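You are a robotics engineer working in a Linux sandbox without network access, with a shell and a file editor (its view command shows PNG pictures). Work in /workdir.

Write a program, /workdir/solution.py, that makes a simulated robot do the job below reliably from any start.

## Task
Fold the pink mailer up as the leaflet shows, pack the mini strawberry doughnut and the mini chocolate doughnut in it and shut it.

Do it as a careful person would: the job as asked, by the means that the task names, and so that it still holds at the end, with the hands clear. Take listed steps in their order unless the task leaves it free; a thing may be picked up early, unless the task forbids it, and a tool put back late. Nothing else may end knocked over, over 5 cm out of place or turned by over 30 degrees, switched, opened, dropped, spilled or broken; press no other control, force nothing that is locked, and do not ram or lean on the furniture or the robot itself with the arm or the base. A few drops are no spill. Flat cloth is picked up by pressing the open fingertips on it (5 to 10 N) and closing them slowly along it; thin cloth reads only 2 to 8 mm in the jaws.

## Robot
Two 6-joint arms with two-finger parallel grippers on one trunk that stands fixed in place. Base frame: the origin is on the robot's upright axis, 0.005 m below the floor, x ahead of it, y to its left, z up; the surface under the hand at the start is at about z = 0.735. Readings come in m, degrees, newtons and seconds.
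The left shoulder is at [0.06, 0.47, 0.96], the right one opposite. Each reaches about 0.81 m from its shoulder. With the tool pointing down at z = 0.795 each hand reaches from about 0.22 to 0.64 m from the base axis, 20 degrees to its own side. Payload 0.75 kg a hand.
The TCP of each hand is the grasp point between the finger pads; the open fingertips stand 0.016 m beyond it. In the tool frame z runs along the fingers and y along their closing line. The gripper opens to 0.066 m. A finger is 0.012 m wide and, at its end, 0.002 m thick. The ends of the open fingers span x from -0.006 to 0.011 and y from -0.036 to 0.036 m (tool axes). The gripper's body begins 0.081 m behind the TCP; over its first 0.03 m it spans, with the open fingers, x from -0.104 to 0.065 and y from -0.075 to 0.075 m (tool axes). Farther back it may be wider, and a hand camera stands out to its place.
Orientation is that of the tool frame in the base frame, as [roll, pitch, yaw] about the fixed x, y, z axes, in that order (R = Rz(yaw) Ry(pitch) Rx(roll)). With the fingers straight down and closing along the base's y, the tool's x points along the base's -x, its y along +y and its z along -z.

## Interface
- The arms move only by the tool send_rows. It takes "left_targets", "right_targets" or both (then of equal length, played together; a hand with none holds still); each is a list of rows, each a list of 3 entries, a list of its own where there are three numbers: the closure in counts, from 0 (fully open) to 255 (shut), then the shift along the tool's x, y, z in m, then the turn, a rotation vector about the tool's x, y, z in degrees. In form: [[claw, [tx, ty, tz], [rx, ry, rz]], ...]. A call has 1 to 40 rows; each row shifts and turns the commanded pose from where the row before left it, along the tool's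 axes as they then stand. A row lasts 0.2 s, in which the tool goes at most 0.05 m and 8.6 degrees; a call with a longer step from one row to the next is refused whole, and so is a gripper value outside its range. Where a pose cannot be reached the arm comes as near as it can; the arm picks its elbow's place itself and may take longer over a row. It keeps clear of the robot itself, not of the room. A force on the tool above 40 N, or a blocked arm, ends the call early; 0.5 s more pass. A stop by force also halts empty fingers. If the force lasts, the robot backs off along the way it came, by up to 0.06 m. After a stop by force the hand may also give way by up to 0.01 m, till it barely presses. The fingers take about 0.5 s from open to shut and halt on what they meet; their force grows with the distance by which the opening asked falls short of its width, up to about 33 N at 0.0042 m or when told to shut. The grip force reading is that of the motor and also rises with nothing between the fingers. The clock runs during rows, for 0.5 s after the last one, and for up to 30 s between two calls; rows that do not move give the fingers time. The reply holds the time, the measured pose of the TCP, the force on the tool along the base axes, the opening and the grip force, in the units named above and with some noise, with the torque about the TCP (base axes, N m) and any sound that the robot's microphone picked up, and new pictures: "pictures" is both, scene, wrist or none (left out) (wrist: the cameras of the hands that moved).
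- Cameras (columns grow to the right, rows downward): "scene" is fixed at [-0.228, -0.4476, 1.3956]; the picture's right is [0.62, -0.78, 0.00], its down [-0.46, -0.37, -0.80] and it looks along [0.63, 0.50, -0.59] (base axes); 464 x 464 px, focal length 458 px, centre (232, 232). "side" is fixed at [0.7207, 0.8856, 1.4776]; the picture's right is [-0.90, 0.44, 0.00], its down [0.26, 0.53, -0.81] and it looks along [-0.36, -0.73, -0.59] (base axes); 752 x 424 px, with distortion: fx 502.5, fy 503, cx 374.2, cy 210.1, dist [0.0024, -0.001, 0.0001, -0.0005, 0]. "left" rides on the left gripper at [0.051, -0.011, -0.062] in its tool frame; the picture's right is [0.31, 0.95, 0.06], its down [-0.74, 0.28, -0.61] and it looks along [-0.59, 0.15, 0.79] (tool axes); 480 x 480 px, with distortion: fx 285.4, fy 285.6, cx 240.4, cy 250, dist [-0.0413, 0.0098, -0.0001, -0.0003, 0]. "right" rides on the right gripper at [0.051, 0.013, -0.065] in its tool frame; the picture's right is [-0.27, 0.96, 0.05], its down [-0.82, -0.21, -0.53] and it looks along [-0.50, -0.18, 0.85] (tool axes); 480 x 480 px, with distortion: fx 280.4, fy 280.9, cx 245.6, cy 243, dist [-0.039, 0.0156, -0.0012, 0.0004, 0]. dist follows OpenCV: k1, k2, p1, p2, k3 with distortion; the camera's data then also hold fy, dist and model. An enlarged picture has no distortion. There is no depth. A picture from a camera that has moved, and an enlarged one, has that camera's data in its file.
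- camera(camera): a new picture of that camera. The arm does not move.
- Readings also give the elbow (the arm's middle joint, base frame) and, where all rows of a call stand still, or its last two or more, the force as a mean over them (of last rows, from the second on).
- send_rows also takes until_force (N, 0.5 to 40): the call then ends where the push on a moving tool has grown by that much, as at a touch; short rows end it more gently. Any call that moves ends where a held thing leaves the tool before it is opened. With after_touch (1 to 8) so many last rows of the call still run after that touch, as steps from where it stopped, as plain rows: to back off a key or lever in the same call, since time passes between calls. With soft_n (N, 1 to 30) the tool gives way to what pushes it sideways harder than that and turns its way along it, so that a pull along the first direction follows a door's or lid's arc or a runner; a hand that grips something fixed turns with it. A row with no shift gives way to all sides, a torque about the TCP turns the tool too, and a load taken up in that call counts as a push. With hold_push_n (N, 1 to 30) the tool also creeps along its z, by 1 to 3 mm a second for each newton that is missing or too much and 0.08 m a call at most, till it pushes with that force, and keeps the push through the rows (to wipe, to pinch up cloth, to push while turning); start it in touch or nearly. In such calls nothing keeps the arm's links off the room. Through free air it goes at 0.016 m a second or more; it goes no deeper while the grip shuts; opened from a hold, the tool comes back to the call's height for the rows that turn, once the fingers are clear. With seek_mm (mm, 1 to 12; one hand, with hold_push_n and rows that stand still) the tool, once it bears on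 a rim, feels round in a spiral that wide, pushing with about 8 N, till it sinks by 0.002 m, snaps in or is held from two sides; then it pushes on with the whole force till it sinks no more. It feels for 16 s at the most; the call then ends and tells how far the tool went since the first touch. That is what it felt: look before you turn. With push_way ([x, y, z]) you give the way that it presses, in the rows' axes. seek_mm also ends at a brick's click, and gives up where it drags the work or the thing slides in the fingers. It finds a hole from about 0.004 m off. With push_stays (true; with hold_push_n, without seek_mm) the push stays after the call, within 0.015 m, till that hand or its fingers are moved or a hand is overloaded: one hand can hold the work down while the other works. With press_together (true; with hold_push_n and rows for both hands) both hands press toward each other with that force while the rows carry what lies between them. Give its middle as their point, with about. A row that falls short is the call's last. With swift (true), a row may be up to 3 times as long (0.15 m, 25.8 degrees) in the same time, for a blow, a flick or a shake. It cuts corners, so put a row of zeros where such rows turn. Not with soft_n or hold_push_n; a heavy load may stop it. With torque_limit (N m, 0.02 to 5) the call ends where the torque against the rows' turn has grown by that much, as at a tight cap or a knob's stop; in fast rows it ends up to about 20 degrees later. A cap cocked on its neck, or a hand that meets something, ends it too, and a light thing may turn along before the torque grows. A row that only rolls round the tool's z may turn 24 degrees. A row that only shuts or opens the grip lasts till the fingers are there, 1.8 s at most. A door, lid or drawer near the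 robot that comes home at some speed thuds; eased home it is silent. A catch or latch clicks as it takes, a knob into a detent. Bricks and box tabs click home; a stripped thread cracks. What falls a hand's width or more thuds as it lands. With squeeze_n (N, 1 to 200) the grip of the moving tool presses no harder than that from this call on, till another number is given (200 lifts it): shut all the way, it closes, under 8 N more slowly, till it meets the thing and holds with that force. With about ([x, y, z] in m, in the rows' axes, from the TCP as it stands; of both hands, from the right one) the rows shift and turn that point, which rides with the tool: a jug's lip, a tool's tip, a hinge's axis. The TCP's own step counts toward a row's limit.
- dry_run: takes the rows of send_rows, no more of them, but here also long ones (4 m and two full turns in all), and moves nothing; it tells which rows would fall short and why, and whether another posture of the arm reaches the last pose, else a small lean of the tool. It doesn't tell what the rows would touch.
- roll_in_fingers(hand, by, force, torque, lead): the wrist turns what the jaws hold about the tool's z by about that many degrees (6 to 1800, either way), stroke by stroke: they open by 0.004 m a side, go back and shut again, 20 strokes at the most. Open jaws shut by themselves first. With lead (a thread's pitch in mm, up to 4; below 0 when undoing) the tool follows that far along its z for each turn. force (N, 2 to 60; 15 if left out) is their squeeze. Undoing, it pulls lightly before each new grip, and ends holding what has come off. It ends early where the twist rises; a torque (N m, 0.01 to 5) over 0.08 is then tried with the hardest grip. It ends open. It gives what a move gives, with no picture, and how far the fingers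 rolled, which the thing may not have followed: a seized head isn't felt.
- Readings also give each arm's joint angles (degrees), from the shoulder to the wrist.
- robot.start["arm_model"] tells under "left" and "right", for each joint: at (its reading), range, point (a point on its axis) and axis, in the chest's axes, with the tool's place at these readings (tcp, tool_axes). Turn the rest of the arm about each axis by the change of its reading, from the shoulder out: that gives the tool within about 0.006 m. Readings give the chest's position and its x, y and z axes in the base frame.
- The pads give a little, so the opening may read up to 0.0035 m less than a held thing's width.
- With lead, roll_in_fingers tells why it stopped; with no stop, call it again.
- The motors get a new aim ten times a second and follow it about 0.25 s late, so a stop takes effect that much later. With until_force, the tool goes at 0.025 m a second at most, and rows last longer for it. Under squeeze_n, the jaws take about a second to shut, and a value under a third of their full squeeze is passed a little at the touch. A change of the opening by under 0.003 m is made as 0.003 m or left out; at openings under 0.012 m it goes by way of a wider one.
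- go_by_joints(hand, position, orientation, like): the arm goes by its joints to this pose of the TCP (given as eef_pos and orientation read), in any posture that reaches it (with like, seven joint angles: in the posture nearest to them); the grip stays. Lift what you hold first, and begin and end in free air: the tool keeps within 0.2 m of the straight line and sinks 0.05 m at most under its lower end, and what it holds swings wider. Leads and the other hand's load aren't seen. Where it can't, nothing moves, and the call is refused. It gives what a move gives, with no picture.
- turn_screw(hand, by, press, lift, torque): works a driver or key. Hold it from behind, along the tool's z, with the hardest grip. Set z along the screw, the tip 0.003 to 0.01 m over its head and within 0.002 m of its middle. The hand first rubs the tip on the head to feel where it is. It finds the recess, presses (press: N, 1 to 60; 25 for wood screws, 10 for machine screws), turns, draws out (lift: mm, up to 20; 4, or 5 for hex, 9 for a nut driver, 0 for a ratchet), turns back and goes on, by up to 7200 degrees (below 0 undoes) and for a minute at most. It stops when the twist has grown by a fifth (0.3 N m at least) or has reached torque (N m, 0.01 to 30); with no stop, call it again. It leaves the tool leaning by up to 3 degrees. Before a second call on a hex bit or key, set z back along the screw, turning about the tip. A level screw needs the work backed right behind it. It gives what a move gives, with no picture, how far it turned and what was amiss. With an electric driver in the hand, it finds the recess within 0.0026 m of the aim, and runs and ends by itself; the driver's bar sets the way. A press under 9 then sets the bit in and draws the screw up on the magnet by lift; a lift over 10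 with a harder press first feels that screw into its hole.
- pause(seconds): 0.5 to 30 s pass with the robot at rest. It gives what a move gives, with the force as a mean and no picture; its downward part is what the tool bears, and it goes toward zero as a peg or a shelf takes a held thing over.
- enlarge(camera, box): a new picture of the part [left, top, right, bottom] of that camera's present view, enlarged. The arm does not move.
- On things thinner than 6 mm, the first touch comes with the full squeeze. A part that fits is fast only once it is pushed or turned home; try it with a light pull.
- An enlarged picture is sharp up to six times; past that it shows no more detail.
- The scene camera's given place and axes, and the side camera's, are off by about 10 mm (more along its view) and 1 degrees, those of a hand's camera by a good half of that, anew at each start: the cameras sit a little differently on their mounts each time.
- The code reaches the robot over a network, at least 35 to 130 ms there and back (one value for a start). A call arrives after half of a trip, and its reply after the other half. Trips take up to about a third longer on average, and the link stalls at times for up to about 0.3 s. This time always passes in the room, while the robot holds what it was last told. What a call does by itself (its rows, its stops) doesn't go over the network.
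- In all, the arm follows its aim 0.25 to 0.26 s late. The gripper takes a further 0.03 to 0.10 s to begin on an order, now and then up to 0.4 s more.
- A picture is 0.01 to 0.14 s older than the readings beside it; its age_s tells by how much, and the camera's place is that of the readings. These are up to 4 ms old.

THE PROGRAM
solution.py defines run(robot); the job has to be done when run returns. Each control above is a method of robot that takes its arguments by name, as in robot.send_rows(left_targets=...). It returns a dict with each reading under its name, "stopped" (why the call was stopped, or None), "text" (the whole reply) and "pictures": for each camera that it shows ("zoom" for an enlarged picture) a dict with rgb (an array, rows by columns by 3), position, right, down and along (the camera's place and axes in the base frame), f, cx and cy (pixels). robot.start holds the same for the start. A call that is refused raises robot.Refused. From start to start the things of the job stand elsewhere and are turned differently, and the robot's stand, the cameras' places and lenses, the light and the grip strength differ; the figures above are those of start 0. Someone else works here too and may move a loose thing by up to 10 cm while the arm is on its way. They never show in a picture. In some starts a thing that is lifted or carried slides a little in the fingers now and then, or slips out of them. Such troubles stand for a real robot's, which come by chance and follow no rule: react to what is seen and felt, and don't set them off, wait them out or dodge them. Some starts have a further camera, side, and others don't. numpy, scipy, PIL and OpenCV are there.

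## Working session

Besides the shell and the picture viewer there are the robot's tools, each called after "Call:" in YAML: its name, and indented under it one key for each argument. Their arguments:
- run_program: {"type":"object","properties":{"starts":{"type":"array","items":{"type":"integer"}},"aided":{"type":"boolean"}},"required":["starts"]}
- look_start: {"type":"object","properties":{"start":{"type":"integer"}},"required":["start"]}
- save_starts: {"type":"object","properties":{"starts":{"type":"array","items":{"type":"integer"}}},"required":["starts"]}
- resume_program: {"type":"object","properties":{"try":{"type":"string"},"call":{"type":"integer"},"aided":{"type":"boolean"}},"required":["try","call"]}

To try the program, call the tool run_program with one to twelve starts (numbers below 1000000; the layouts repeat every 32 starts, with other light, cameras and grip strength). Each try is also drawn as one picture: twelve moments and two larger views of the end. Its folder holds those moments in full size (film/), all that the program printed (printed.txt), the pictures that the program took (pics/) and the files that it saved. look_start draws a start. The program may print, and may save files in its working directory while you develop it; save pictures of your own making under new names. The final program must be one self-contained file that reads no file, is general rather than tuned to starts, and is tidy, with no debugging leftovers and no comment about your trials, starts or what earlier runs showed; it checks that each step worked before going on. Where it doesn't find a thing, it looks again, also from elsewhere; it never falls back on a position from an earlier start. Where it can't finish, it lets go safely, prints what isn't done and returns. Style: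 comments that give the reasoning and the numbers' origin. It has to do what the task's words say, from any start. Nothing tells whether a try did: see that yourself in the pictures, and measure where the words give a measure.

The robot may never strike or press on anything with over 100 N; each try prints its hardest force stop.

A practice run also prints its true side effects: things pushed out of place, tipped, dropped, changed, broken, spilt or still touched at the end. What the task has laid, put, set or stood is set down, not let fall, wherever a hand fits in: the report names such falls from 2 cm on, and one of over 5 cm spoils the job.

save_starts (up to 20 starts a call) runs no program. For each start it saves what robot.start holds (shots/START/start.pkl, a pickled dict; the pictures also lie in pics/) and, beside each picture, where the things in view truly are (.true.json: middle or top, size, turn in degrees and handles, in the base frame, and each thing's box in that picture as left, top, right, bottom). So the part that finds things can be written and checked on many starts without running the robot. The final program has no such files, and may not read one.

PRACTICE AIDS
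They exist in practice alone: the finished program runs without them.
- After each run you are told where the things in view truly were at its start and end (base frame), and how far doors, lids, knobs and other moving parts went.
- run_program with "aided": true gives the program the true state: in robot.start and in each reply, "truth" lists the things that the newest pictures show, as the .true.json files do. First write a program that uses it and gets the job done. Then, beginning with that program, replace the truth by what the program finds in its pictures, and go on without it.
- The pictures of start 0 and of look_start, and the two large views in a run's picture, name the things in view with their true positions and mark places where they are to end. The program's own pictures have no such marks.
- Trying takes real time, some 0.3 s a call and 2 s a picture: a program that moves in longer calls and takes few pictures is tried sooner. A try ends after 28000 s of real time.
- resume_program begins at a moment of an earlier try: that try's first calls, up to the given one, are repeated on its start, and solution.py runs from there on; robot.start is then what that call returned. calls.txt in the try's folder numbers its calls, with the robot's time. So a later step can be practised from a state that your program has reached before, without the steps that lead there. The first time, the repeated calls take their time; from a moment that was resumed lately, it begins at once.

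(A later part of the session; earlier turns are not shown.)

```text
truly, parts that move: pink mailer left inner wall turns from 90 (shut) to 0 (open) degrees: -0 at the start, -32.9 to 104.6 on the way, 84.7 at the end; pink mailer left wall top turns from 90 (shut) to 0 (open) degrees: -0 at the start, -19.3 to 98.7 on the way, 94.7 at the end; pink mailer left outer wall turns from 90 (shut) to 0 (open) degrees: -0 at the start, -0 to 90.9 on the way, 89.6 at the end; pink mailer left back ear turns from 90 (shut) to 0 (open) degrees: 0 at the start, -2.7 to 153.3 on the way, 89.4 at the end; pink mailer right back ear turns from 90 (shut) to 0 (open) degrees: 0 at the start, -2.4 to 155.9 on the way, 89.4 at the end; pink mailer left front ear turns from 90 (shut) to 0 (open) degrees: -0 at the start, -0.7 to 163.5 on the way, 89.4 at the end; pink mailer left lid wing turns from 90 (shut) to 0 (open) degrees: 0 at the start, -2.7 to 165.9 on the way, 89.1 at the end; pink mailer right lid wing turns from 90 (shut) to 0 (open) degrees: 0 at the start, 0 to 170.1 on the way, 95.4 at the end

start 40: the program ran to its end; ended at 1454 s after 714 calls; force stops 0; side effects: none; picture: runs/070_start40/film.png
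truly, at the start (base frame, m): pink mailer middle [0.291, 0.038, 0.733], turned -82.0 degrees; mini strawberry doughnut middle [0.428, -0.237, 0.746], turned 24.0 degrees; pink mailer inside top [0.295, 0.039, 0.735], turned -82.0 degrees; mini chocolate doughnut middle [0.403, 0.265, 0.746], turned -175.0 degrees; pink mailer right wall top middle [0.314, -0.128, 0.733], turned to -0.0 degrees (shut 90.0, open 0.0); pink mailer right outer wall middle [0.309, -0.09, 0.733], turned to -0.0 degrees (shut 90.0, open 0.0); pink mailer right inner wall middle [0.319, -0.166, 0.733], turned to -0.0 degrees (shut 90.0, open 0.0); pink mailer right back ear middle [0.387, -0.06, 0.733], turned to 0.0 degrees (shut 90.0, open 0.0); pink mailer right front ear middle [0.226, -0.083, 0.733], turned to -0.0 degrees (shut 90.0, open 0.0); pink mailer right lid wing middle [0.468, -0.046, 0.733], turned to 0.0 degrees (shut 90.0, open 0.0); pink mailer back wall middle [0.373, 0.05, 0.733], turned to -0.0 degrees (shut 90.0, open 0.0); pink mailer left back ear middle [0.356, 0.159, 0.733], turned to 0.0 degrees (shut 90.0, open 0.0); pink mailer left lid wing middle [0.438, 0.167, 0.733], turned to 0.0 degrees (shut 90.0, open 0.0); pink mailer front wall middle [0.209, 0.027, 0.733], turned to -0.0 degrees (shut 90.0, open 0.0); pink mailer left wall top middle [0.268, 0.204, 0.733], turned to -0.0 degrees (shut 90.0, open 0.0); pink mailer left outer wall middle [0.273, 0.166, 0.733], turned to -0.0 degrees (shut 90.0, open 0.0)
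truly, at the end (base frame, m): pink mailer middle [0.368, 0.033, 0.733], turned -91.0 degrees; mini strawberry doughnut middle [0.372, 0.0, 0.749], turned 89.0 degrees; pink mailer inside top [0.372, 0.033, 0.735], turned -91.0 degrees; mini chocolate doughnut middle [0.364, 0.078, 0.749], turned -180.0 degrees; pink mailer right wall top middle [0.366, -0.057, 0.804], turned to 94.6 degrees (shut 90.0, open 0.0); pink mailer left wall top middle [0.369, 0.124, 0.804], turned to 94.6 degrees (shut 90.0, open 0.0); pink mailer right outer wall middle [0.366, -0.06, 0.769], turned to 89.6 degrees (shut 90.0, open 0.0); pink mailer right lid wing middle [0.369, -0.044, 0.777], turned to 101.2 degrees (shut 90.0, open 0.0); pink mailer right front ear middle [0.339, -0.056, 0.767], turned to 89.4 degrees (shut 90.0, open 0.0); pink mailer right inner wall middle [0.366, -0.053, 0.769], turned to 84.8 degrees (shut 90.0, open 0.0); pink mailer right back ear middle [0.392, -0.057, 0.767], turned to 89.4 degrees (shut 90.0, open 0.0); pink mailer left outer wall middle [0.369, 0.127, 0.769], turned to 89.6 degrees (shut 90.0, open 0.0); pink mailer left front ear middle [0.342, 0.124, 0.767], turned to 89.4 degrees (shut 90.0, open 0.0); pink mailer left lid wing middle [0.372, 0.112, 0.777], turned to 98.2 degrees (shut 90.0, open 0.0); pink mailer left inner wall middle [0.369, 0.12, 0.769], turned to 84.8 degrees (shut 90.0, open 0.0); pink mailer left back ear middle [0.395, 0.123, 0.767], turned to 89.4 degrees (shut 90.0, open 0.0)
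truly, parts that move: pink mailer right wall top turns from 90 (shut) to 0 (open) degrees: -0 at the start, -0 to 99.2 on the way, 94.6 at the end; pink mailer right outer wall turns from 90 (shut) to 0 (open) degrees: -0 at the start, -0 to 90.4 on the way, 89.6 at the end; pink mailer right inner wall turns from 90 (shut) to 0 (open) degrees: -0 at the start, -0 to 109.4 on the way, 84.8 at the end; pink mailer right back ear turns from 90 (shut) to 0 (open) degrees: 0 at the start, -1.7 to 152.6 on the way, 89.4 at the end; pink mailer right front ear turns from 90 (shut) to 0 (open) degrees: -0 at the start, -0.1 to 158.5 on the way, 89.4 at the end; pink mailer right lid wing turns from 90 (shut) to 0 (open) degrees: 0 at the start, -3.7 to 172 on the way, 101.2 at the end; pink mailer back wall turns from 90 (shut) to 0 (open) degrees: -0 at the start, -0 to 135.7 on the way, 91.1 at the end; pink mailer left back ear turns from 90 (shut) to 0 (open) degrees: 0 at the start, -2 to 155.5 on the way, 89.4 at the end

start 45: the program ran to its end; ended at 1487 s after 681 calls; force stops 0; side effects: none; picture: runs/070_start45/film.png
truly, at the start (base frame, m): pink mailer middle [0.266, -0.044, 0.74], turned -61.0 degrees; mini strawberry doughnut middle [0.371, 0.231, 0.753], turned -23.0 degrees; pink mailer inside top [0.27, -0.042, 0.742], turned -61.0 degrees; mini chocolate doughnut middle [0.377, -0.366, 0.753], turned 120.0 degrees; pink mailer right inner wall middle [0.367, -0.224, 0.74], turned to -0.0 degrees (shut 90.0, open 0.0); pink mailer right wall top middle [0.348, -0.19, 0.74], turned to -0.0 degrees (shut 90.0, open 0.0); pink mailer right outer wall middle [0.329, -0.157, 0.74], turned to -0.0 degrees (shut 90.0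, open 0.0); pink mailer right front ear middle [0.249, -0.18, 0.74], turned to -0.0 degrees (shut 90.0, open 0.0); pink mailer right back ear middle [0.391, -0.101, 0.74], turned to 0.0 degrees (shut 90.0, open 0.0); pink mailer left back ear middle [0.283, 0.092, 0.74], turned to 0.0 degrees (shut 90.0, open 0.0); pink mailer right lid wing middle [0.461, -0.058, 0.74], turned to 0.0 degrees (shut 90.0, open 0.0); pink mailer left outer wall middle [0.203, 0.069, 0.74], turned to -0.0 degrees (shut 90.0, open 0.0); pink mailer back wall middle [0.339, -0.003, 0.74], turned to -0.0 degrees (shut 90.0, open 0.0); pink mailer left lid wing middle [0.356, 0.13, 0.74], turned to 0.0 degrees (shut 90.0, open 0.0); pink mailer left wall top middle [0.184, 0.102, 0.74], turned to -0.0 degrees (shut 90.0, open 0.0); pink mailer lid middle [0.41, 0.036, 0.74], turned to -0.0 degrees (shut 90.0, open 0.0)
truly, at the end (base frame, m): pink mailer middle [0.36, -0.027, 0.741], turned -88.0 degrees; mini strawberry doughnut middle [0.359, 0.01, 0.756], turned 0.0 degrees; pink mailer inside top [0.364, -0.027, 0.742], turned -88.0 degrees; mini chocolate doughnut middle [0.366, -0.066, 0.756], turned 92.0 degrees; pink mailer left wall top middle [0.356, 0.063, 0.811], turned to 94.8 degrees (shut 90.0, open 0.0); pink mailer right wall top middle [0.363, -0.117, 0.811], turned to 94.7 degrees (shut 90.0, open 0.0); pink mailer left outer wall middle [0.356, 0.067, 0.776], turned to 89.6 degrees (shut 90.0, open 0.0); pink mailer left lid wing middle [0.36, 0.05, 0.784], turned to 101.1 degrees (shut 90.0, open 0.0); pink mailer left inner wall middle [0.357, 0.06, 0.776], turned to 84.6 degrees (shut 90.0, open 0.0); pink mailer right outer wall middle [0.364, -0.12, 0.776],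 turned to 89.6 degrees (shut 90.0, open 0.0); pink mailer left back ear middle [0.382, 0.064, 0.774], turned to 89.4 degrees (shut 90.0, open 0.0); pink mailer right lid wing middle [0.366, -0.104, 0.784], turned to 100.6 degrees (shut 90.0, open 0.0); pink mailer right front ear middle [0.336, -0.118, 0.775], turned to 89.4 degrees (shut 90.0, open 0.0); pink mailer right inner wall middle [0.363, -0.113, 0.776], turned to 84.7 degrees (shut 90.0, open 0.0); pink mailer right back ear middle [0.389, -0.116, 0.774], turned to 89.4 degrees (shut 90.0, open 0.0); pink mailer lid middle [0.36, -0.027, 0.809], turned to 91.5 degrees (shut 90.0, open 0.0)
truly, parts that move: pink mailer right inner wall turns from 90 (shut) to 0 (open) degrees: -0 at the start, -0 to 99.4 on the way, 84.7 at the end; pink mailer right wall top turns from 90 (shut) to 0 (open) degrees: -0 at the start, -0 to 99.3 on the way, 94.7 at the end; pink mailer right outer wall turns from 90 (shut) to 0 (open) degrees: -0 at the start, -0 to 90.7 on the way, 89.6 at the end; pink mailer right front ear turns from 90 (shut) to 0 (open) degrees: -0 at the start, -1.1 to 166.2 on the way, 89.4 at the end; pink mailer right back ear turns from 90 (shut) to 0 (open) degrees: 0 at the start, -2.6 to 154.3 on the way, 89.4 at the end; pink mailer left back ear turns from 90 (shut) to 0 (open) degrees: 0 at the start, -2.4 to 154.3 on the way, 89.4 at the end; pink mailer right lid wing turns from 90 (shut) to 0 (open) degrees: 0 at the start, -3.2 to 171.4 on the way, 100.6 at the end; pink mailer left outer wall turns from 90 (shut) to 0 (open) degrees: -0 at the start, -0 to 90.5 on the way, 89.6 at the end

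start 49: the program ran to its end; ended at 2035 s after 1071 calls; force stops 1, the hardest at 40 N; side effects: none; picture: runs/070_start49/film.png
truly, at the start (base frame, m): pink mailer middle [0.315, 0.11, 0.735], turned -82.0 degrees; mini strawberry doughnut middle [0.522, -0.174, 0.748], turned -170.0 degrees; pink mailer inside top [0.319, 0.111, 0.737], turned -82.0 degrees; mini chocolate doughnut middle [0.459, 0.32, 0.748], turned -112.0 degrees; pink mailer right wall top middle [0.337, -0.056, 0.735], turned to -0.0 degrees (shut 90.0, open 0.0); pink mailer right outer wall middle [0.332, -0.018, 0.735], turned to -0.0 degrees (shut 90.0, open 0.0); pink mailer right inner wall middle [0.342, -0.094, 0.735], turned to -0.0 degrees (shut 90.0, open 0.0); pink mailer right back ear middle [0.41, 0.011, 0.735], turned to 0.0 degrees (shut 90.0, open 0.0); pink mailer right front ear middle [0.249, -0.01, 0.735], turned to -0.0 degrees (shut 90.0, open 0.0); pink mailer right lid wing middle [0.491, 0.025, 0.735], turned to 0.0 degrees (shut 90.0, open 0.0); pink mailer back wall middle [0.398, 0.121, 0.735], turned to -0.0 degrees (shut 90.0, open 0.0); pink mailer front wall middle [0.233, 0.099, 0.735], turned to -0.0 degrees (shut 90.0, open 0.0); pink mailer left inner wall middle [0.288, 0.314, 0.735], turned to -0.0 degrees (shut 90.0, open 0.0); pink mailer left back ear middle [0.381, 0.231, 0.735], turned to 0.0 degrees (shut 90.0, open 0.0); pink mailer left wall top middle [0.293, 0.276, 0.735], turned to -0.0 degrees (shut 90.0, open 0.0); pink mailer lid middle [0.478, 0.132, 0.735], turned to -0.0 degrees (shut 90.0, open 0.0)
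truly, at the end (base frame, m): pink mailer middle [0.371, 0.099, 0.735], turned -92.0 degrees; mini strawberry doughnut middle [0.355, -0.053, 0.748], turned -105.0 degrees; pink mailer inside top [0.375, 0.099, 0.737], turned -92.0 degrees; mini chocolate doughnut middle [0.371, 0.135, 0.751], turned 89.0 degrees; pink mailer right lid wing middle [0.414, -0.011, 0.851], turned to 0.2 degrees (shut 90.0, open 0.0); pink mailer right wall top middle [0.368, 0.009, 0.806], turned to 92.3 degrees (shut 90.0, open 0.0); pink mailer tuck flap middle [0.418, 0.097, 0.93], turned to -0.0 degrees (shut 90.0, open 0.0); pink mailer right outer wall middle [0.367, 0.005, 0.771], turned to 89.6 degrees (shut 90.0, open 0.0); pink mailer right inner wall middle [0.368, 0.013, 0.771], turned to 87.1 degrees (shut 90.0, open 0.0); pink mailer right front ear middle [0.341, 0.01, 0.769], turned to 89.5 degrees (shut 90.0, open 0.0); pink mailer right back ear middle [0.394, 0.008, 0.769], turned to 89.4 degrees (shut 90.0, open 0.0); pink mailer lid middle [0.418, 0.097, 0.852], turned to -0.0 degrees (shut 90.0, open 0.0); pink mailer left lid wing middle [0.423, 0.205, 0.851], turned to -1.3 degrees (shut 90.0, open 0.0); pink mailer front wall middle [0.323, 0.101, 0.77], turned to 89.4 degrees (shut 90.0, open 0.0); pink mailer back wall middle [0.418, 0.097, 0.771], turned to 90.1 degrees (shut 90.0, open 0.0); pink mailer left wall top middle [0.374, 0.189, 0.806], turned to 94.7 degrees (shut 90.0, open 0.0)
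truly, parts that move: pink mailer right wall top turns from 90 (shut) to 0 (open) degrees: -0 at the start, -0.1 to 99.2 on the way, 92.3 at the end; pink mailer right outer wall turns from 90 (shut) to 0 (open) degrees: -0 at the start, -0 to 90.5 on the way, 89.6 at the end; pink mailer right inner wall turns from 90 (shut) to 0 (open) degrees: -0 at the start, -0 to 107 on the way, 87.1 at the end; pink mailer right back ear turns from 90 (shut) to 0 (open) degrees: 0 at the start, -3.1 to 154.6 on the way, 89.4 at the end; pink mailer right front ear turns from 90 (shut) to 0 (open) degrees: -0 at the start, -2.2 to 163 on the way, 89.5 at the end; pink mailer right lid wing turns from 90 (shut) to 0 (open) degrees: 0 at the start, 0 to 2.1 on the way, 0.2 at the end; pink mailer back wall turns from 90 (shut) to 0 (open) degrees: -0 at the start, -0 to 136.8 on the way, 90.1 at the end; pink mailer front wall turns from 90 (shut) to 0 (open) degrees: -0 at the start, -0 to 136.2 on the way, 89.4 at the end

start 51: the program ran to its end; ended at 1404 s after 637 calls; force stops 0; side effects: none; picture: runs/070_start51/film.png
truly, at the start (base frame, m): pink mailer middle [0.285, 0.027, 0.735], turned -84.0 degrees; mini strawberry doughnut middle [0.436, -0.265, 0.748], turned -51.0 degrees; pink mailer inside top [0.289, 0.027, 0.737], turned -84.0 degrees; mini chocolate doughnut middle [0.507, 0.232, 0.748], turned 139.0 degrees; pink mailer left back ear middle [0.353, 0.146, 0.735], turned to 0.0 degrees (shut 90.0, open 0.0); pink mailer left lid wing middle [0.435, 0.152, 0.735], turned to 0.0 degrees (shut 90.0, open 0.0); pink mailer left outer wall middle [0.27, 0.155, 0.735], turned to -0.0 degrees (shut 90.0, open 0.0); pink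 mailer left wall top middle [0.266, 0.194, 0.735], turned to -0.0 degrees (shut 90.0, open 0.0); pink mailer back wall middle [0.367, 0.036, 0.735], turned to -0.0 degrees (shut 90.0, open 0.0); pink mailer left inner wall middle [0.262, 0.231, 0.735], turned to -0.0 degrees (shut 90.0, open 0.0); pink mailer lid middle [0.448, 0.045, 0.735], turned to -0.0 degrees (shut 90.0, open 0.0); pink mailer right wall top middle [0.304, -0.14, 0.735], turned to -0.0 degrees (shut 90.0, open 0.0); pink mailer right outer wall middle [0.299, -0.101, 0.735], turned to -0.0 degrees (shut 90.0, open 0.0); pink mailer right inner wall middle [0.308, -0.178, 0.735], turned to -0.0 degrees (shut 90.0, open 0.0); pink mailer right back ear middle [0.378, -0.074, 0.735], turned to 0.0 degrees (shut 90.0, open 0.0); pink mailer tuck flap middle [0.525, 0.054, 0.735], turned to -0.0 degrees (shut 90.0, open 0.0)
truly, at the end (base frame, m): pink mailer middle [0.367, 0.015, 0.735], turned -90.0 degrees; mini strawberry doughnut middle [0.366, -0.022, 0.751], turned -91.0 degrees; pink mailer inside top [0.371, 0.015, 0.737], turned -90.0 degrees; mini chocolate doughnut middle [0.362, 0.055, 0.751], turned -178.0 degrees; pink mailer right wall top middle [0.366, -0.075, 0.806], turned to 94.6 degrees (shut 90.0, open 0.0); pink mailer left wall top middle [0.367, 0.105, 0.806], turned to 94.4 degrees (shut 90.0, open 0.0); pink mailer right outer wall middle [0.366, -0.078, 0.771], turned to 89.6 degrees (shut 90.0, open 0.0); pink mailer right lid wing middle [0.369, -0.064, 0.779], turned to 96.3 degrees (shut 90.0, open 0.0); pink mailer left outer wall middle [0.367, 0.109, 0.771], turned to 89.6 degrees (shut 90.0, open 0.0); pink mailer right front ear middle [0.339, -0.075, 0.769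], turned to 89.4 degrees (shut 90.0, open 0.0); pink mailer right inner wall middle [0.366, -0.071, 0.771], turned to 84.8 degrees (shut 90.0, open 0.0); pink mailer left front ear middle [0.34, 0.105, 0.769], turned to 89.4 degrees (shut 90.0, open 0.0); pink mailer left lid wing middle [0.37, 0.093, 0.779], turned to 100.0 degrees (shut 90.0, open 0.0); pink mailer left inner wall middle [0.367, 0.102, 0.771], turned to 85.0 degrees (shut 90.0, open 0.0); pink mailer right back ear middle [0.392, -0.075, 0.769], turned to 89.4 degrees (shut 90.0, open 0.0); pink mailer left back ear middle [0.393, 0.105, 0.769], turned to 89.4 degrees (shut 90.0, open 0.0)
truly, parts that move: pink mailer left back ear turns from 90 (shut) to 0 (open) degrees: 0 at the start, -2.7 to 155.1 on the way, 89.4 at the end; pink mailer left lid wing turns from 90 (shut) to 0 (open) degrees: 0 at the start, -2.5 to 170.2 on the way, 100 at the end; pink mailer left outer wall turns from 90 (shut) to 0 (open) degrees: -0 at the start, -0 to 90.7 on the way, 89.6 at the end; pink mailer left wall top turns from 90 (shut) to 0 (open) degrees: -0 at the start, -0.1 to 99.1 on the way, 94.4 at the end; pink mailer back wall turns from 90 (shut) to 0 (open) degrees: -0 at the start, -0 to 136.6 on the way, 91.1 at the end; pink mailer left inner wall turns from 90 (shut) to 0 (open) degrees: -0 at the start, -0 to 101.7 on the way, 85 at the end; pink mailer lid turns from 90 (shut) to 0 (open) degrees: -0 at the start, -0.7 to 91.5 on the way, 91.5 at the end; pink mailer right wall top turns from 90 (shut) to 0 (open) degrees: -0 at the start, -0.1 to 99.6 on the way, 94.6 at the end

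start 53: the program ran to its end; ended at 117 s after 90 calls; force stops 0; side effects: none; picture: runs/070_start53/film.png
truly, at the start (base frame, m): pink mailer middle [0.25, 0.077, 0.722], turned -91.0 degrees; mini strawberry doughnut middle [0.424, -0.146, 0.735], turned 105.0 degrees; pink mailer inside top [0.254, 0.077, 0.723], turned -91.0 degrees; mini chocolate doughnut middle [0.378, 0.255, 0.735], turned 15.0 degrees; pink mailer left back ear middle [0.333, 0.186, 0.722], turned to 0.0 degrees (shut 90.0, open 0.0); pink mailer right back ear middle [0.329, -0.036, 0.722], turned to 0.0 degrees (shut 90.0, open 0.0); pink mailer left lid wing middle [0.415, 0.182, 0.722], turned to 0.0 degrees (shut 90.0, open 0.0); pink mailer right lid wing middle [0.411, -0.034, 0.722], turned to 0.0 degrees (shut 90.0, open 0.0); pink mailer right wall top middle [0.247, -0.091, 0.722], turned to -0.0 degrees (shut 90.0, open 0.0); pink mailer right outer wall middle [0.247, -0.052, 0.722], turned to -0.0 degrees (shut 90.0, open 0.0); pink mailer right inner wall middle [0.246, -0.129, 0.722], turned to -0.0 degrees (shut 90.0, open 0.0); pink mailer left outer wall middle [0.252, 0.206, 0.722], turned to -0.0 degrees (shut 90.0, open 0.0); pink mailer left wall top middle [0.253, 0.244, 0.722], turned to -0.0 degrees (shut 90.0, open 0.0); pink mailer left inner wall middle [0.253, 0.282, 0.722], turned to -0.0 degrees (shut 90.0, open 0.0); pink mailer back wall middle [0.333, 0.075, 0.722], turned to -0.0 degrees (shut 90.0, open 0.0); pink mailer lid middle [0.414, 0.074, 0.722], turned to -0.0 degrees (shut 90.0, open 0.0)
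truly, at the end (base frame, m): pink mailer middle [0.25, 0.077, 0.722], turned -91.0 degrees; mini strawberry doughnut middle [0.424, -0.146, 0.735], turned 105.0 degrees; pink mailer inside top [0.254, 0.077, 0.723], turned -91.0 degrees; mini chocolate doughnut middle [0.378, 0.255, 0.735], turned 15.0 degrees; pink mailer left inner wall middle [0.253, 0.282, 0.722], turned to -0.0 degrees (shut 90.0, open 0.0); hopper lid middle [0.471, -0.481, 0.737], turned -98.0 degrees; pink mailer left wall top middle [0.253, 0.244, 0.722], turned to -0.0 degrees (shut 90.0, open 0.0); pink mailer left outer wall middle [0.252, 0.206, 0.722], turned to -0.0 degrees (shut 90.0, open 0.0); pink mailer left back ear middle [0.333, 0.186, 0.722], turned to 0.0 degrees (shut 90.0, open 0.0); pink mailer left lid wing middle [0.415, 0.182, 0.722], turned to 0.0 degrees (shut 90.0, open 0.0); pink mailer left front ear middle [0.17, 0.189, 0.722], turned to -0.0 degrees (shut 90.0, open 0.0); pink mailer right inner wall middle [0.246, -0.129, 0.722], turned to -0.0 degrees (shut 90.0, open 0.0); draining board middle [0.508, -0.665, 0.729], turned -82.0 degrees
truly, parts that move: pink mailer left back ear turns from 90 (shut) to 0 (open) degrees: 0 at the start, 0 to 0 on the way, 0 at the end; pink mailer right back ear turns from 90 (shut) to 0 (open) degrees: 0 at the start, 0 to 0 on the way, 0 at the end; pink mailer left lid wing turns from 90 (shut) to 0 (open) degrees: 0 at the start, 0 to 0 on the way, 0 at the end; pink mailer right lid wing turns from 90 (shut) to 0 (open) degrees: 0 at the start, 0 to 0 on the way, 0 at the end; pink mailer right wall top turns from 90 (shut) to 0 (open) degrees: -0 at the start, -0 to -0 on the way, -0 at the end; pink mailer right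 outer wall turns from 90 (shut) to 0 (open) degrees: -0 at the start, -0 to -0 on the way, -0 at the end; pink mailer right inner wall turns from 90 (shut) to 0 (open) degrees: -0 at the start, -0 to -0 on the way, -0 at the end; pink mailer left outer wall turns from 90 (shut) to 0 (open) degrees: -0 at the start, -0 to -0 on the way, -0 at the end

start 55: the program ran to its end; ended at 1341 s after 658 calls; force stops 0; side effects: none; picture: runs/070_start55/film.png
truly, at the start (base frame, m): pink mailer middle [0.231, -0.011, 0.728], turned -99.0 degrees; mini strawberry doughnut middle [0.321, -0.313, 0.741], turned 21.0 degrees; pink mailer inside top [0.235, -0.012, 0.729], turned -99.0 degrees; mini chocolate doughnut middle [0.33, 0.278, 0.741], turned 57.0 degrees; pink mailer left back ear middle [0.329, 0.085, 0.728], turned to 0.0 degrees (shut 90.0, open 0.0); pink mailer left outer wall middle [0.251, 0.116, 0.728], turned to -0.0 degrees (shut 90.0, open 0.0); pink mailer left wall top middle [0.257, 0.154, 0.728], turned to -0.0 degrees (shut 90.0, open 0.0); pink mailer left lid wing middle [0.409, 0.07, 0.728], turned to 0.0 degrees (shut 90.0, open 0.0); pink mailer left inner wall middle [0.263, 0.192, 0.728], turned to -0.0 degrees (shut 90.0, open 0.0); pink mailer back wall middle [0.314, -0.024, 0.728], turned to -0.0 degrees (shut 90.0, open 0.0); pink mailer left front ear middle [0.168, 0.111, 0.728], turned to -0.0 degrees (shut 90.0, open 0.0); pink mailer lid middle [0.394, -0.037, 0.728], turned to -0.0 degrees (shut 90.0, open 0.0); pink mailer right lid wing middle [0.376, -0.143, 0.728], turned to 0.0 degrees (shut 90.0, open 0.0); pink mailer right back ear middle [0.295, -0.133, 0.728], turned to 0.0 degrees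 (shut 90.0, open 0.0); pink mailer tuck flap middle [0.471, -0.049, 0.728], turned to -0.0 degrees (shut 90.0, open 0.0); pink mailer front wall middle [0.15, 0.001, 0.728], turned to -0.0 degrees (shut 90.0, open 0.0)
truly, at the end (base frame, m): pink mailer middle [0.372, -0.002, 0.728], turned -92.0 degrees; mini strawberry doughnut middle [0.374, -0.046, 0.744], turned 85.0 degrees; pink mailer inside top [0.376, -0.002, 0.729], turned -92.0 degrees; mini chocolate doughnut middle [0.372, 0.032, 0.744], turned -1.0 degrees; pink mailer right wall top middle [0.369, -0.092, 0.799], turned to 94.6 degrees (shut 90.0, open 0.0); pink mailer left wall top middle [0.375, 0.088, 0.799], turned to 92.2 degrees (shut 90.0, open 0.0); pink mailer right outer wall middle [0.369, -0.095, 0.764], turned to 89.6 degrees (shut 90.0, open 0.0); pink mailer left outer wall middle [0.375, 0.092, 0.764], turned to 89.6 degrees (shut 90.0, open 0.0); pink mailer right lid wing middle [0.372, -0.079, 0.772], turned to 100.4 degrees (shut 90.0, open 0.0); pink mailer left lid wing middle [0.377, 0.075, 0.772], turned to 101.0 degrees (shut 90.0, open 0.0); pink mailer right inner wall middle [0.369, -0.088, 0.764], turned to 84.8 degrees (shut 90.0, open 0.0); pink mailer left inner wall middle [0.375, 0.085, 0.764], turned to 87.2 degrees (shut 90.0, open 0.0); pink mailer right back ear middle [0.395, -0.093, 0.762], turned to 89.4 degrees (shut 90.0, open 0.0); pink mailer left back ear middle [0.401, 0.087, 0.762], turned to 89.4 degrees (shut 90.0, open 0.0); pink mailer lid middle [0.372, -0.002, 0.797], turned to 91.5 degrees (shut 90.0, open 0.0); pink mailer front wall middle [0.324, 0.0, 0.763], turned to 89.3 degrees (shut 90.0, open 0.0)
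truly, parts that move: pink mailer left back ear turns from 90 (shut) to 0 (open) degrees: 0 at the start, -2.2 to 154.5 on the way, 89.4 at the end; pink mailer left outer wall turns from 90 (shut) to 0 (open) degrees: -0 at the start, -0 to 90.5 on the way, 89.6 at the end; pink mailer left wall top turns from 90 (shut) to 0 (open) degrees: -0 at the start, -0 to 99.6 on the way, 92.2 at the end; pink mailer left lid wing turns from 90 (shut) to 0 (open) degrees: 0 at the start, -0.5 to 172 on the way, 101 at the end; pink mailer left inner wall turns from 90 (shut) to 0 (open) degrees: -0 at the start, -0 to 110.7 on the way, 87.2 at the end; pink mailer back wall turns from 90 (shut) to 0 (open) degrees: -0 at the start, -0 to 136.4 on the way, 91.1 at the end; pink mailer left front ear turns from 90 (shut) to 0 (open) degrees: -0 at the start, -0.7 to 160.9 on the way, 89.4 at the end; pink mailer lid turns from 90 (shut) to 0 (open) degrees: -0 at the start, -4.1 to 91.5 on the way, 91.5 at the end

start 56: the program ran to its end; ended at 1442 s after 690 calls; force stops 0; side effects: none; picture: runs/070_start56/film.png
truly, at the start (base frame, m): pink mailer middle [0.252, 0.043, 0.729], turned -88.0 degrees; mini strawberry doughnut middle [0.363, -0.232, 0.742], turned -100.0 degrees; pink mailer inside top [0.256, 0.043, 0.731], turned -88.0 degrees; mini chocolate doughnut middle [0.454, 0.239, 0.742], turned -91.0 degrees; pink mailer left lid wing middle [0.411, 0.156, 0.729], turned to 0.0 degrees (shut 90.0, open 0.0); pink mailer left back ear middle [0.33, 0.156, 0.729], turned to 0.0 degrees (shut 90.0, open 0.0); pink mailer left outer wall middle [0.248, 0.172, 0.729], turned to -0.0 degrees (shut 90.0, open 0.0); pink mailer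 left wall top middle [0.246, 0.211, 0.729], turned to -0.0 degrees (shut 90.0, open 0.0); pink mailer left inner wall middle [0.245, 0.248, 0.729], turned to -0.0 degrees (shut 90.0, open 0.0); pink mailer lid middle [0.416, 0.048, 0.729], turned to -0.0 degrees (shut 90.0, open 0.0); pink mailer back wall middle [0.335, 0.046, 0.729], turned to -0.0 degrees (shut 90.0, open 0.0); pink mailer tuck flap middle [0.494, 0.051, 0.729], turned to -0.0 degrees (shut 90.0, open 0.0); pink mailer right outer wall middle [0.256, -0.086, 0.729], turned to -0.0 degrees (shut 90.0, open 0.0); pink mailer right wall top middle [0.257, -0.125, 0.729], turned to -0.0 degrees (shut 90.0, open 0.0); pink mailer left front ear middle [0.167, 0.151, 0.729], turned to -0.0 degrees (shut 90.0, open 0.0); pink mailer right back ear middle [0.337, -0.065, 0.729], turned to 0.0 degrees (shut 90.0, open 0.0)
truly, at the end (base frame, m): pink mailer middle [0.364, 0.042, 0.729], turned -93.0 degrees; mini strawberry doughnut middle [0.374, -0.008, 0.745], turned -81.0 degrees; pink mailer inside top [0.368, 0.041, 0.731], turned -93.0 degrees; mini chocolate doughnut middle [0.364, 0.078, 0.745], turned -93.0 degrees; pink mailer right wall top middle [0.359, -0.048, 0.8], turned to 94.0 degrees (shut 90.0, open 0.0); pink mailer left wall top middle [0.37, 0.132, 0.8], turned to 90.5 degrees (shut 90.0, open 0.0); pink mailer right outer wall middle [0.359, -0.052, 0.765], turned to 89.6 degrees (shut 90.0, open 0.0); pink mailer right lid wing middle [0.362, -0.039, 0.773], turned to 92.6 degrees (shut 90.0, open 0.0); pink mailer right inner wall middle [0.359, -0.045, 0.765], turned to 85.4 degrees (shut 90.0, open 0.0); pink mailer left outer wall middle [0.37, 0.135, 0.765], turned to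 89.6 degrees (shut 90.0, open 0.0); pink mailer right back ear middle [0.385, -0.05, 0.763], turned to 89.4 degrees (shut 90.0, open 0.0); pink mailer left lid wing middle [0.372, 0.119, 0.773], turned to 99.0 degrees (shut 90.0, open 0.0); pink mailer left inner wall middle [0.369, 0.128, 0.766], turned to 88.9 degrees (shut 90.0, open 0.0); pink mailer left back ear middle [0.396, 0.13, 0.763], turned to 89.4 degrees (shut 90.0, open 0.0); pink mailer lid middle [0.364, 0.042, 0.798], turned to 91.5 degrees (shut 90.0, open 0.0); pink mailer tuck flap middle [0.319, 0.044, 0.764], turned to 88.1 degrees (shut 90.0, open 0.0)
truly, parts that move: pink mailer left lid wing turns from 90 (shut) to 0 (open) degrees: 0 at the start, -1.5 to 168.6 on the way, 99 at the end; pink mailer left back ear turns from 90 (shut) to 0 (open) degrees: 0 at the start, -3 to 155 on the way, 89.4 at the end; pink mailer left outer wall turns from 90 (shut) to 0 (open) degrees: -0 at the start, -0 to 90.5 on the way, 89.6 at the end; pink mailer left wall top turns from 90 (shut) to 0 (open) degrees: -0 at the start, -0 to 99.1 on the way, 90.5 at the end; pink mailer left inner wall turns from 90 (shut) to 0 (open) degrees: -0 at the start, -0 to 105.8 on the way, 88.9 at the end; pink mailer lid turns from 90 (shut) to 0 (open) degrees: -0 at the start, -1.1 to 91.5 on the way, 91.5 at the end; pink mailer back wall turns from 90 (shut) to 0 (open) degrees: -0 at the start, -0 to 136.7 on the way, 91.1 at the end; pink mailer tuck flap turns from 90 (shut) to 0 (open) degrees: -0 at the start, -0 to 110.7 on the way, 88.1 at the end

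start 59: the program ran to its end; ended at 1397 s after 655 calls; force stops 0; side effects: none; picture: runs/070_start59/film.png
truly, at the start (base frame, m): pink mailer middle [0.306, -0.038, 0.728], turned -105.0 degrees; mini strawberry doughnut middle [0.498, -0.334, 0.74], turned -50.0 degrees; pink mailer inside top [0.31, -0.039, 0.729], turned -105.0 degrees; mini chocolate doughnut middle [0.477, 0.163, 0.74], turned 174.0 degrees; pink mailer right back ear middle [0.355, -0.166, 0.728], turned to 0.0 degrees (shut 90.0, open 0.0); pink mailer right wall top middle [0.262, -0.2, 0.728], turned to -0.0 degrees (shut 90.0, open 0.0); pink mailer right lid wing middle [0.435, -0.185, 0.728], turned to 0.0 degrees (shut 90.0, open 0.0); pink mailer right inner wall middle [0.252, -0.236, 0.728], turned to -0.0 degrees (shut 90.0, open 0.0); pink mailer right outer wall middle [0.272, -0.162, 0.728], turned to -0.0 degrees (shut 90.0, open 0.0); pink mailer left outer wall middle [0.34, 0.087, 0.728], turned to -0.0 degrees (shut 90.0, open 0.0); pink mailer left wall top middle [0.35, 0.124, 0.728], turned to -0.0 degrees (shut 90.0, open 0.0); pink mailer left back ear middle [0.413, 0.048, 0.728], turned to 0.0 degrees (shut 90.0, open 0.0); pink mailer left inner wall middle [0.36, 0.161, 0.728], turned to -0.0 degrees (shut 90.0, open 0.0); pink mailer left front ear middle [0.256, 0.09, 0.728], turned to -0.0 degrees (shut 90.0, open 0.0); pink mailer back wall middle [0.386, -0.06, 0.728], turned to -0.0 degrees (shut 90.0, open 0.0); pink mailer right front ear middle [0.198, -0.123, 0.728], turned to -0.0 degrees (shut 90.0, open 0.0)
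truly, at the end (base frame, m): pink mailer middle [0.361, -0.032, 0.728], turned -92.0 degrees; mini strawberry doughnut middle [0.36, -0.072, 0.743], turned -94.0 degrees; pink mailer inside top [0.365, -0.032, 0.729], turned -92.0 degrees; mini chocolate doughnut middle [0.364, 0.006, 0.743], turned -179.0 degrees; pink mailer right wall top middle [0.358, -0.122, 0.798], turned to 94.7 degrees (shut 90.0, open 0.0); pink mailer left wall top middle [0.365, 0.058, 0.798], turned to 93.4 degrees (shut 90.0, open 0.0); pink mailer right outer wall middle [0.358, -0.126, 0.763], turned to 89.6 degrees (shut 90.0, open 0.0); pink mailer right lid wing middle [0.361, -0.11, 0.771], turned to 100.2 degrees (shut 90.0, open 0.0); pink mailer right inner wall middle [0.358, -0.119, 0.763], turned to 84.7 degrees (shut 90.0, open 0.0); pink mailer right front ear middle [0.331, -0.121, 0.762], turned to 89.4 degrees (shut 90.0, open 0.0); pink mailer right back ear middle [0.384, -0.123, 0.761], turned to 89.4 degrees (shut 90.0, open 0.0); pink mailer left outer wall middle [0.365, 0.061, 0.763], turned to 89.6 degrees (shut 90.0, open 0.0); pink mailer left lid wing middle [0.367, 0.046, 0.771], turned to 98.8 degrees (shut 90.0, open 0.0); pink mailer left front ear middle [0.338, 0.059, 0.762], turned to 89.4 degrees (shut 90.0, open 0.0); pink mailer left inner wall middle [0.365, 0.054, 0.764], turned to 86.0 degrees (shut 90.0, open 0.0); pink mailer left back ear middle [0.391, 0.057, 0.761], turned to 89.4 degrees (shut 90.0, open 0.0)
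truly, parts that move: pink mailer right back ear turns from 90 (shut) to 0 (open) degrees: 0 at the start, -2.4 to 156.6 on the way, 89.4 at the end; pink mailer right wall top turns from 90 (shut) to 0 (open) degrees: -0 at the start, -0.1 to 99.5 on the way, 94.7 at the end; pink mailer right lid wing turns from 90 (shut) to 0 (open) degrees: 0 at the start, -0.4 to 172 on the way, 100.2 at the end; pink mailer right inner wall turns from 90 (shut) to 0 (open) degrees: -0 at the start, -0 to 99.6 on the way, 84.7 at the end; pink mailer right outer wall turns from 90 (shut) to 0 (open) degrees: -0 at the start, -0 to 90.5 on the way, 89.6 at the end; pink mailer left outer wall turns from 90 (shut) to 0 (open) degrees: -0 at the start, -0 to 90.7 on the way, 89.6 at the end; pink mailer left wall top turns from 90 (shut) to 0 (open) degrees: -0 at the start, -0 to 99.2 on the way, 93.4 at the end; pink mailer left back ear turns from 90 (shut) to 0 (open) degrees: 0 at the start, -2.8 to 153.4 on the way, 89.4 at the end

start 62: the program ran to its end; ended at 1422 s after 642 calls; force stops 0; side effects: none; picture: runs/070_start62/film.png
truly, at the start (base frame, m): pink mailer middle [0.295, -0.091, 0.729], turned -101.0 degrees; mini strawberry doughnut middle [0.453, -0.432, 0.742], turned -7.0 degrees; pink mailer inside top [0.299, -0.092, 0.731], turned -101.0 degrees; mini chocolate doughnut middle [0.488, 0.095, 0.742], turned 79.0 degrees; pink mailer left outer wall middle [0.32, 0.035, 0.729], turned to -0.0 degrees (shut 90.0, open 0.0); pink mailer left back ear middle [0.397, 0.002, 0.729], turned to 0.0 degrees (shut 90.0, open 0.0); pink mailer left wall top middle [0.328, 0.073, 0.729], turned to -0.0 degrees (shut 90.0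, open 0.0); pink mailer left inner wall middle [0.335, 0.111, 0.729], turned to -0.0 degrees (shut 90.0, open 0.0); pink mailer left front ear middle [0.237, 0.033, 0.729], turned to -0.0 degrees (shut 90.0, open 0.0); pink mailer left lid wing middle [0.476, -0.017, 0.729], turned to 0.0 degrees (shut 90.0, open 0.0); pink mailer back wall middle [0.377, -0.107, 0.729], turned to -0.0 degrees (shut 90.0, open 0.0); pink mailer front wall middle [0.214, -0.075, 0.729], turned to -0.0 degrees (shut 90.0, open 0.0); pink mailer lid middle [0.456, -0.123, 0.729], turned to -0.0 degrees (shut 90.0, open 0.0); pink mailer tuck flap middle [0.533, -0.138, 0.729], turned to -0.0 degrees (shut 90.0, open 0.0); pink mailer right back ear middle [0.353, -0.216, 0.729], turned to 0.0 degrees (shut 90.0, open 0.0); pink mailer right outer wall middle [0.27, -0.218, 0.729], turned to -0.0 degrees (shut 90.0, open 0.0)
truly, at the end (base frame, m): pink mailer middle [0.362, -0.034, 0.729], turned -88.0 degrees; pink mailer inside top [0.366, -0.034, 0.731], turned -88.0 degrees; mini chocolate doughnut middle [0.361, 0.006, 0.745], turned 93.0 degrees; pink mailer left wall top middle [0.359, 0.056, 0.8], turned to 94.7 degrees (shut 90.0, open 0.0); pink mailer right wall top middle [0.365, -0.124, 0.8], turned to 94.7 degrees (shut 90.0, open 0.0); pink mailer left outer wall middle [0.359, 0.06, 0.765], turned to 89.6 degrees (shut 90.0, open 0.0); pink mailer left lid wing middle [0.362, 0.044, 0.773], turned to 98.2 degrees (shut 90.0, open 0.0); pink mailer left inner wall middle [0.359, 0.052, 0.765], turned to 84.7 degrees (shut 90.0, open 0.0); pink mailer left front ear middle [0.332, 0.055, 0.763], turned to 89.4 degrees (shut 90.0, open 0.0); pink mailer right outer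 wall middle [0.365, -0.127, 0.765], turned to 89.6 degrees (shut 90.0, open 0.0); pink mailer left back ear middle [0.385, 0.057, 0.763], turned to 89.4 degrees (shut 90.0, open 0.0); pink mailer right lid wing middle [0.367, -0.111, 0.773], turned to 101.2 degrees (shut 90.0, open 0.0); pink mailer right inner wall middle [0.365, -0.12, 0.765], turned to 84.7 degrees (shut 90.0, open 0.0); pink mailer right back ear middle [0.391, -0.123, 0.763], turned to 89.4 degrees (shut 90.0, open 0.0); pink mailer lid middle [0.362, -0.034, 0.798], turned to 91.5 degrees (shut 90.0, open 0.0); pink mailer tuck flap middle [0.317, -0.035, 0.764], turned to 88.1 degrees (shut 90.0, open 0.0)
truly, parts that move: pink mailer left outer wall turns from 90 (shut) to 0 (open) degrees: -0 at the start, -0 to 90.4 on the way, 89.6 at the end; pink mailer left back ear turns from 90 (shut) to 0 (open) degrees: 0 at the start, -3 to 157 on the way, 89.4 at the end; pink mailer left wall top turns from 90 (shut) to 0 (open) degrees: -0 at the start, -0 to 99.3 on the way, 94.7 at the end; pink mailer left inner wall turns from 90 (shut) to 0 (open) degrees: -0 at the start, -0 to 102.3 on the way, 84.7 at the end; pink mailer left front ear turns from 90 (shut) to 0 (open) degrees: -0 at the start, -0.1 to 156.9 on the way, 89.4 at the end; pink mailer left lid wing turns from 90 (shut) to 0 (open) degrees: 0 at the start, -6.4 to 167.3 on the way, 98.2 at the end; pink mailer back wall turns from 90 (shut) to 0 (open) degrees: -0 at the start, -0 to 137 on the way, 91.1 at the end; pink mailer front wall turns from 90 (shut) to 0 (open) degrees: -0 at the start, -0 to 135 on the way, 89.3 at the end
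```

```bash
cd /workdir && dev/bad 070 && wc -l src/*.py
```

```text
== 33 (1) SAVED end 650
== 38 (6) SAVED wings 637
 a doughnut has been moved
 the mailer has moved
fold:1804 < close:1987 < exp:2199 Trouble('it is not so that the crease lid is folded')
== 40 (8) SAVED end 714
 a doughnut has been missed or has slipped
== 45 (13) SAVED end 681
== 49 (17) SAVED box 584
 >>#598 row 21 (right hand): the force on the tool passed its limit at 40 N (the readings are from after the stop)
 a move was cut short: row 21 (right hand): the force on the tool passed its limit at 40 N (the readings are from after the stop)
 the right hand cannot reach [368 47 821] (joints [66 72 12 -19 98 -116])
2  the right hand cannot reach [369 46 821] (joints [66 72 12 -19 98 -116])
 the right hand cannot reach [369 47 821] (joints [66 72 12 -19 98 -116])
 the right hand cannot reach [369 48 821] (joints [66 72 12 -19 98 -116])
 the right hand cannot reach [369 47 821] (joints [66 72 12 -19 98 -116])
pack_doughnuts:1973 < exp:2199 Trouble('it is not so that both doughnuts are in the box')
== 50 (18) SAVED end 783
== 51 (19) SAVED end 637
== 53 (21) 
3  Looking again: the flat blank is not found
get_bearings:1824 < exp:2199 Trouble('the things of the job are not found')
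== 55 (23) SAVED end 658
== 56 (24) SAVED end 690
 a doughnut has been missed or has slipped
== 59 (27) SAVED end 655
== 62 (30) SAVED end 642
   76 src/a_geom.py
  432 src/b_arm.py
   81 src/c_mailer.py
  297 src/d_sight.py
  204 src/e_find.py
  168 src/f_bench.py
  501 src/g_job.py
  245 src/h_plan.py
 2004 total
```

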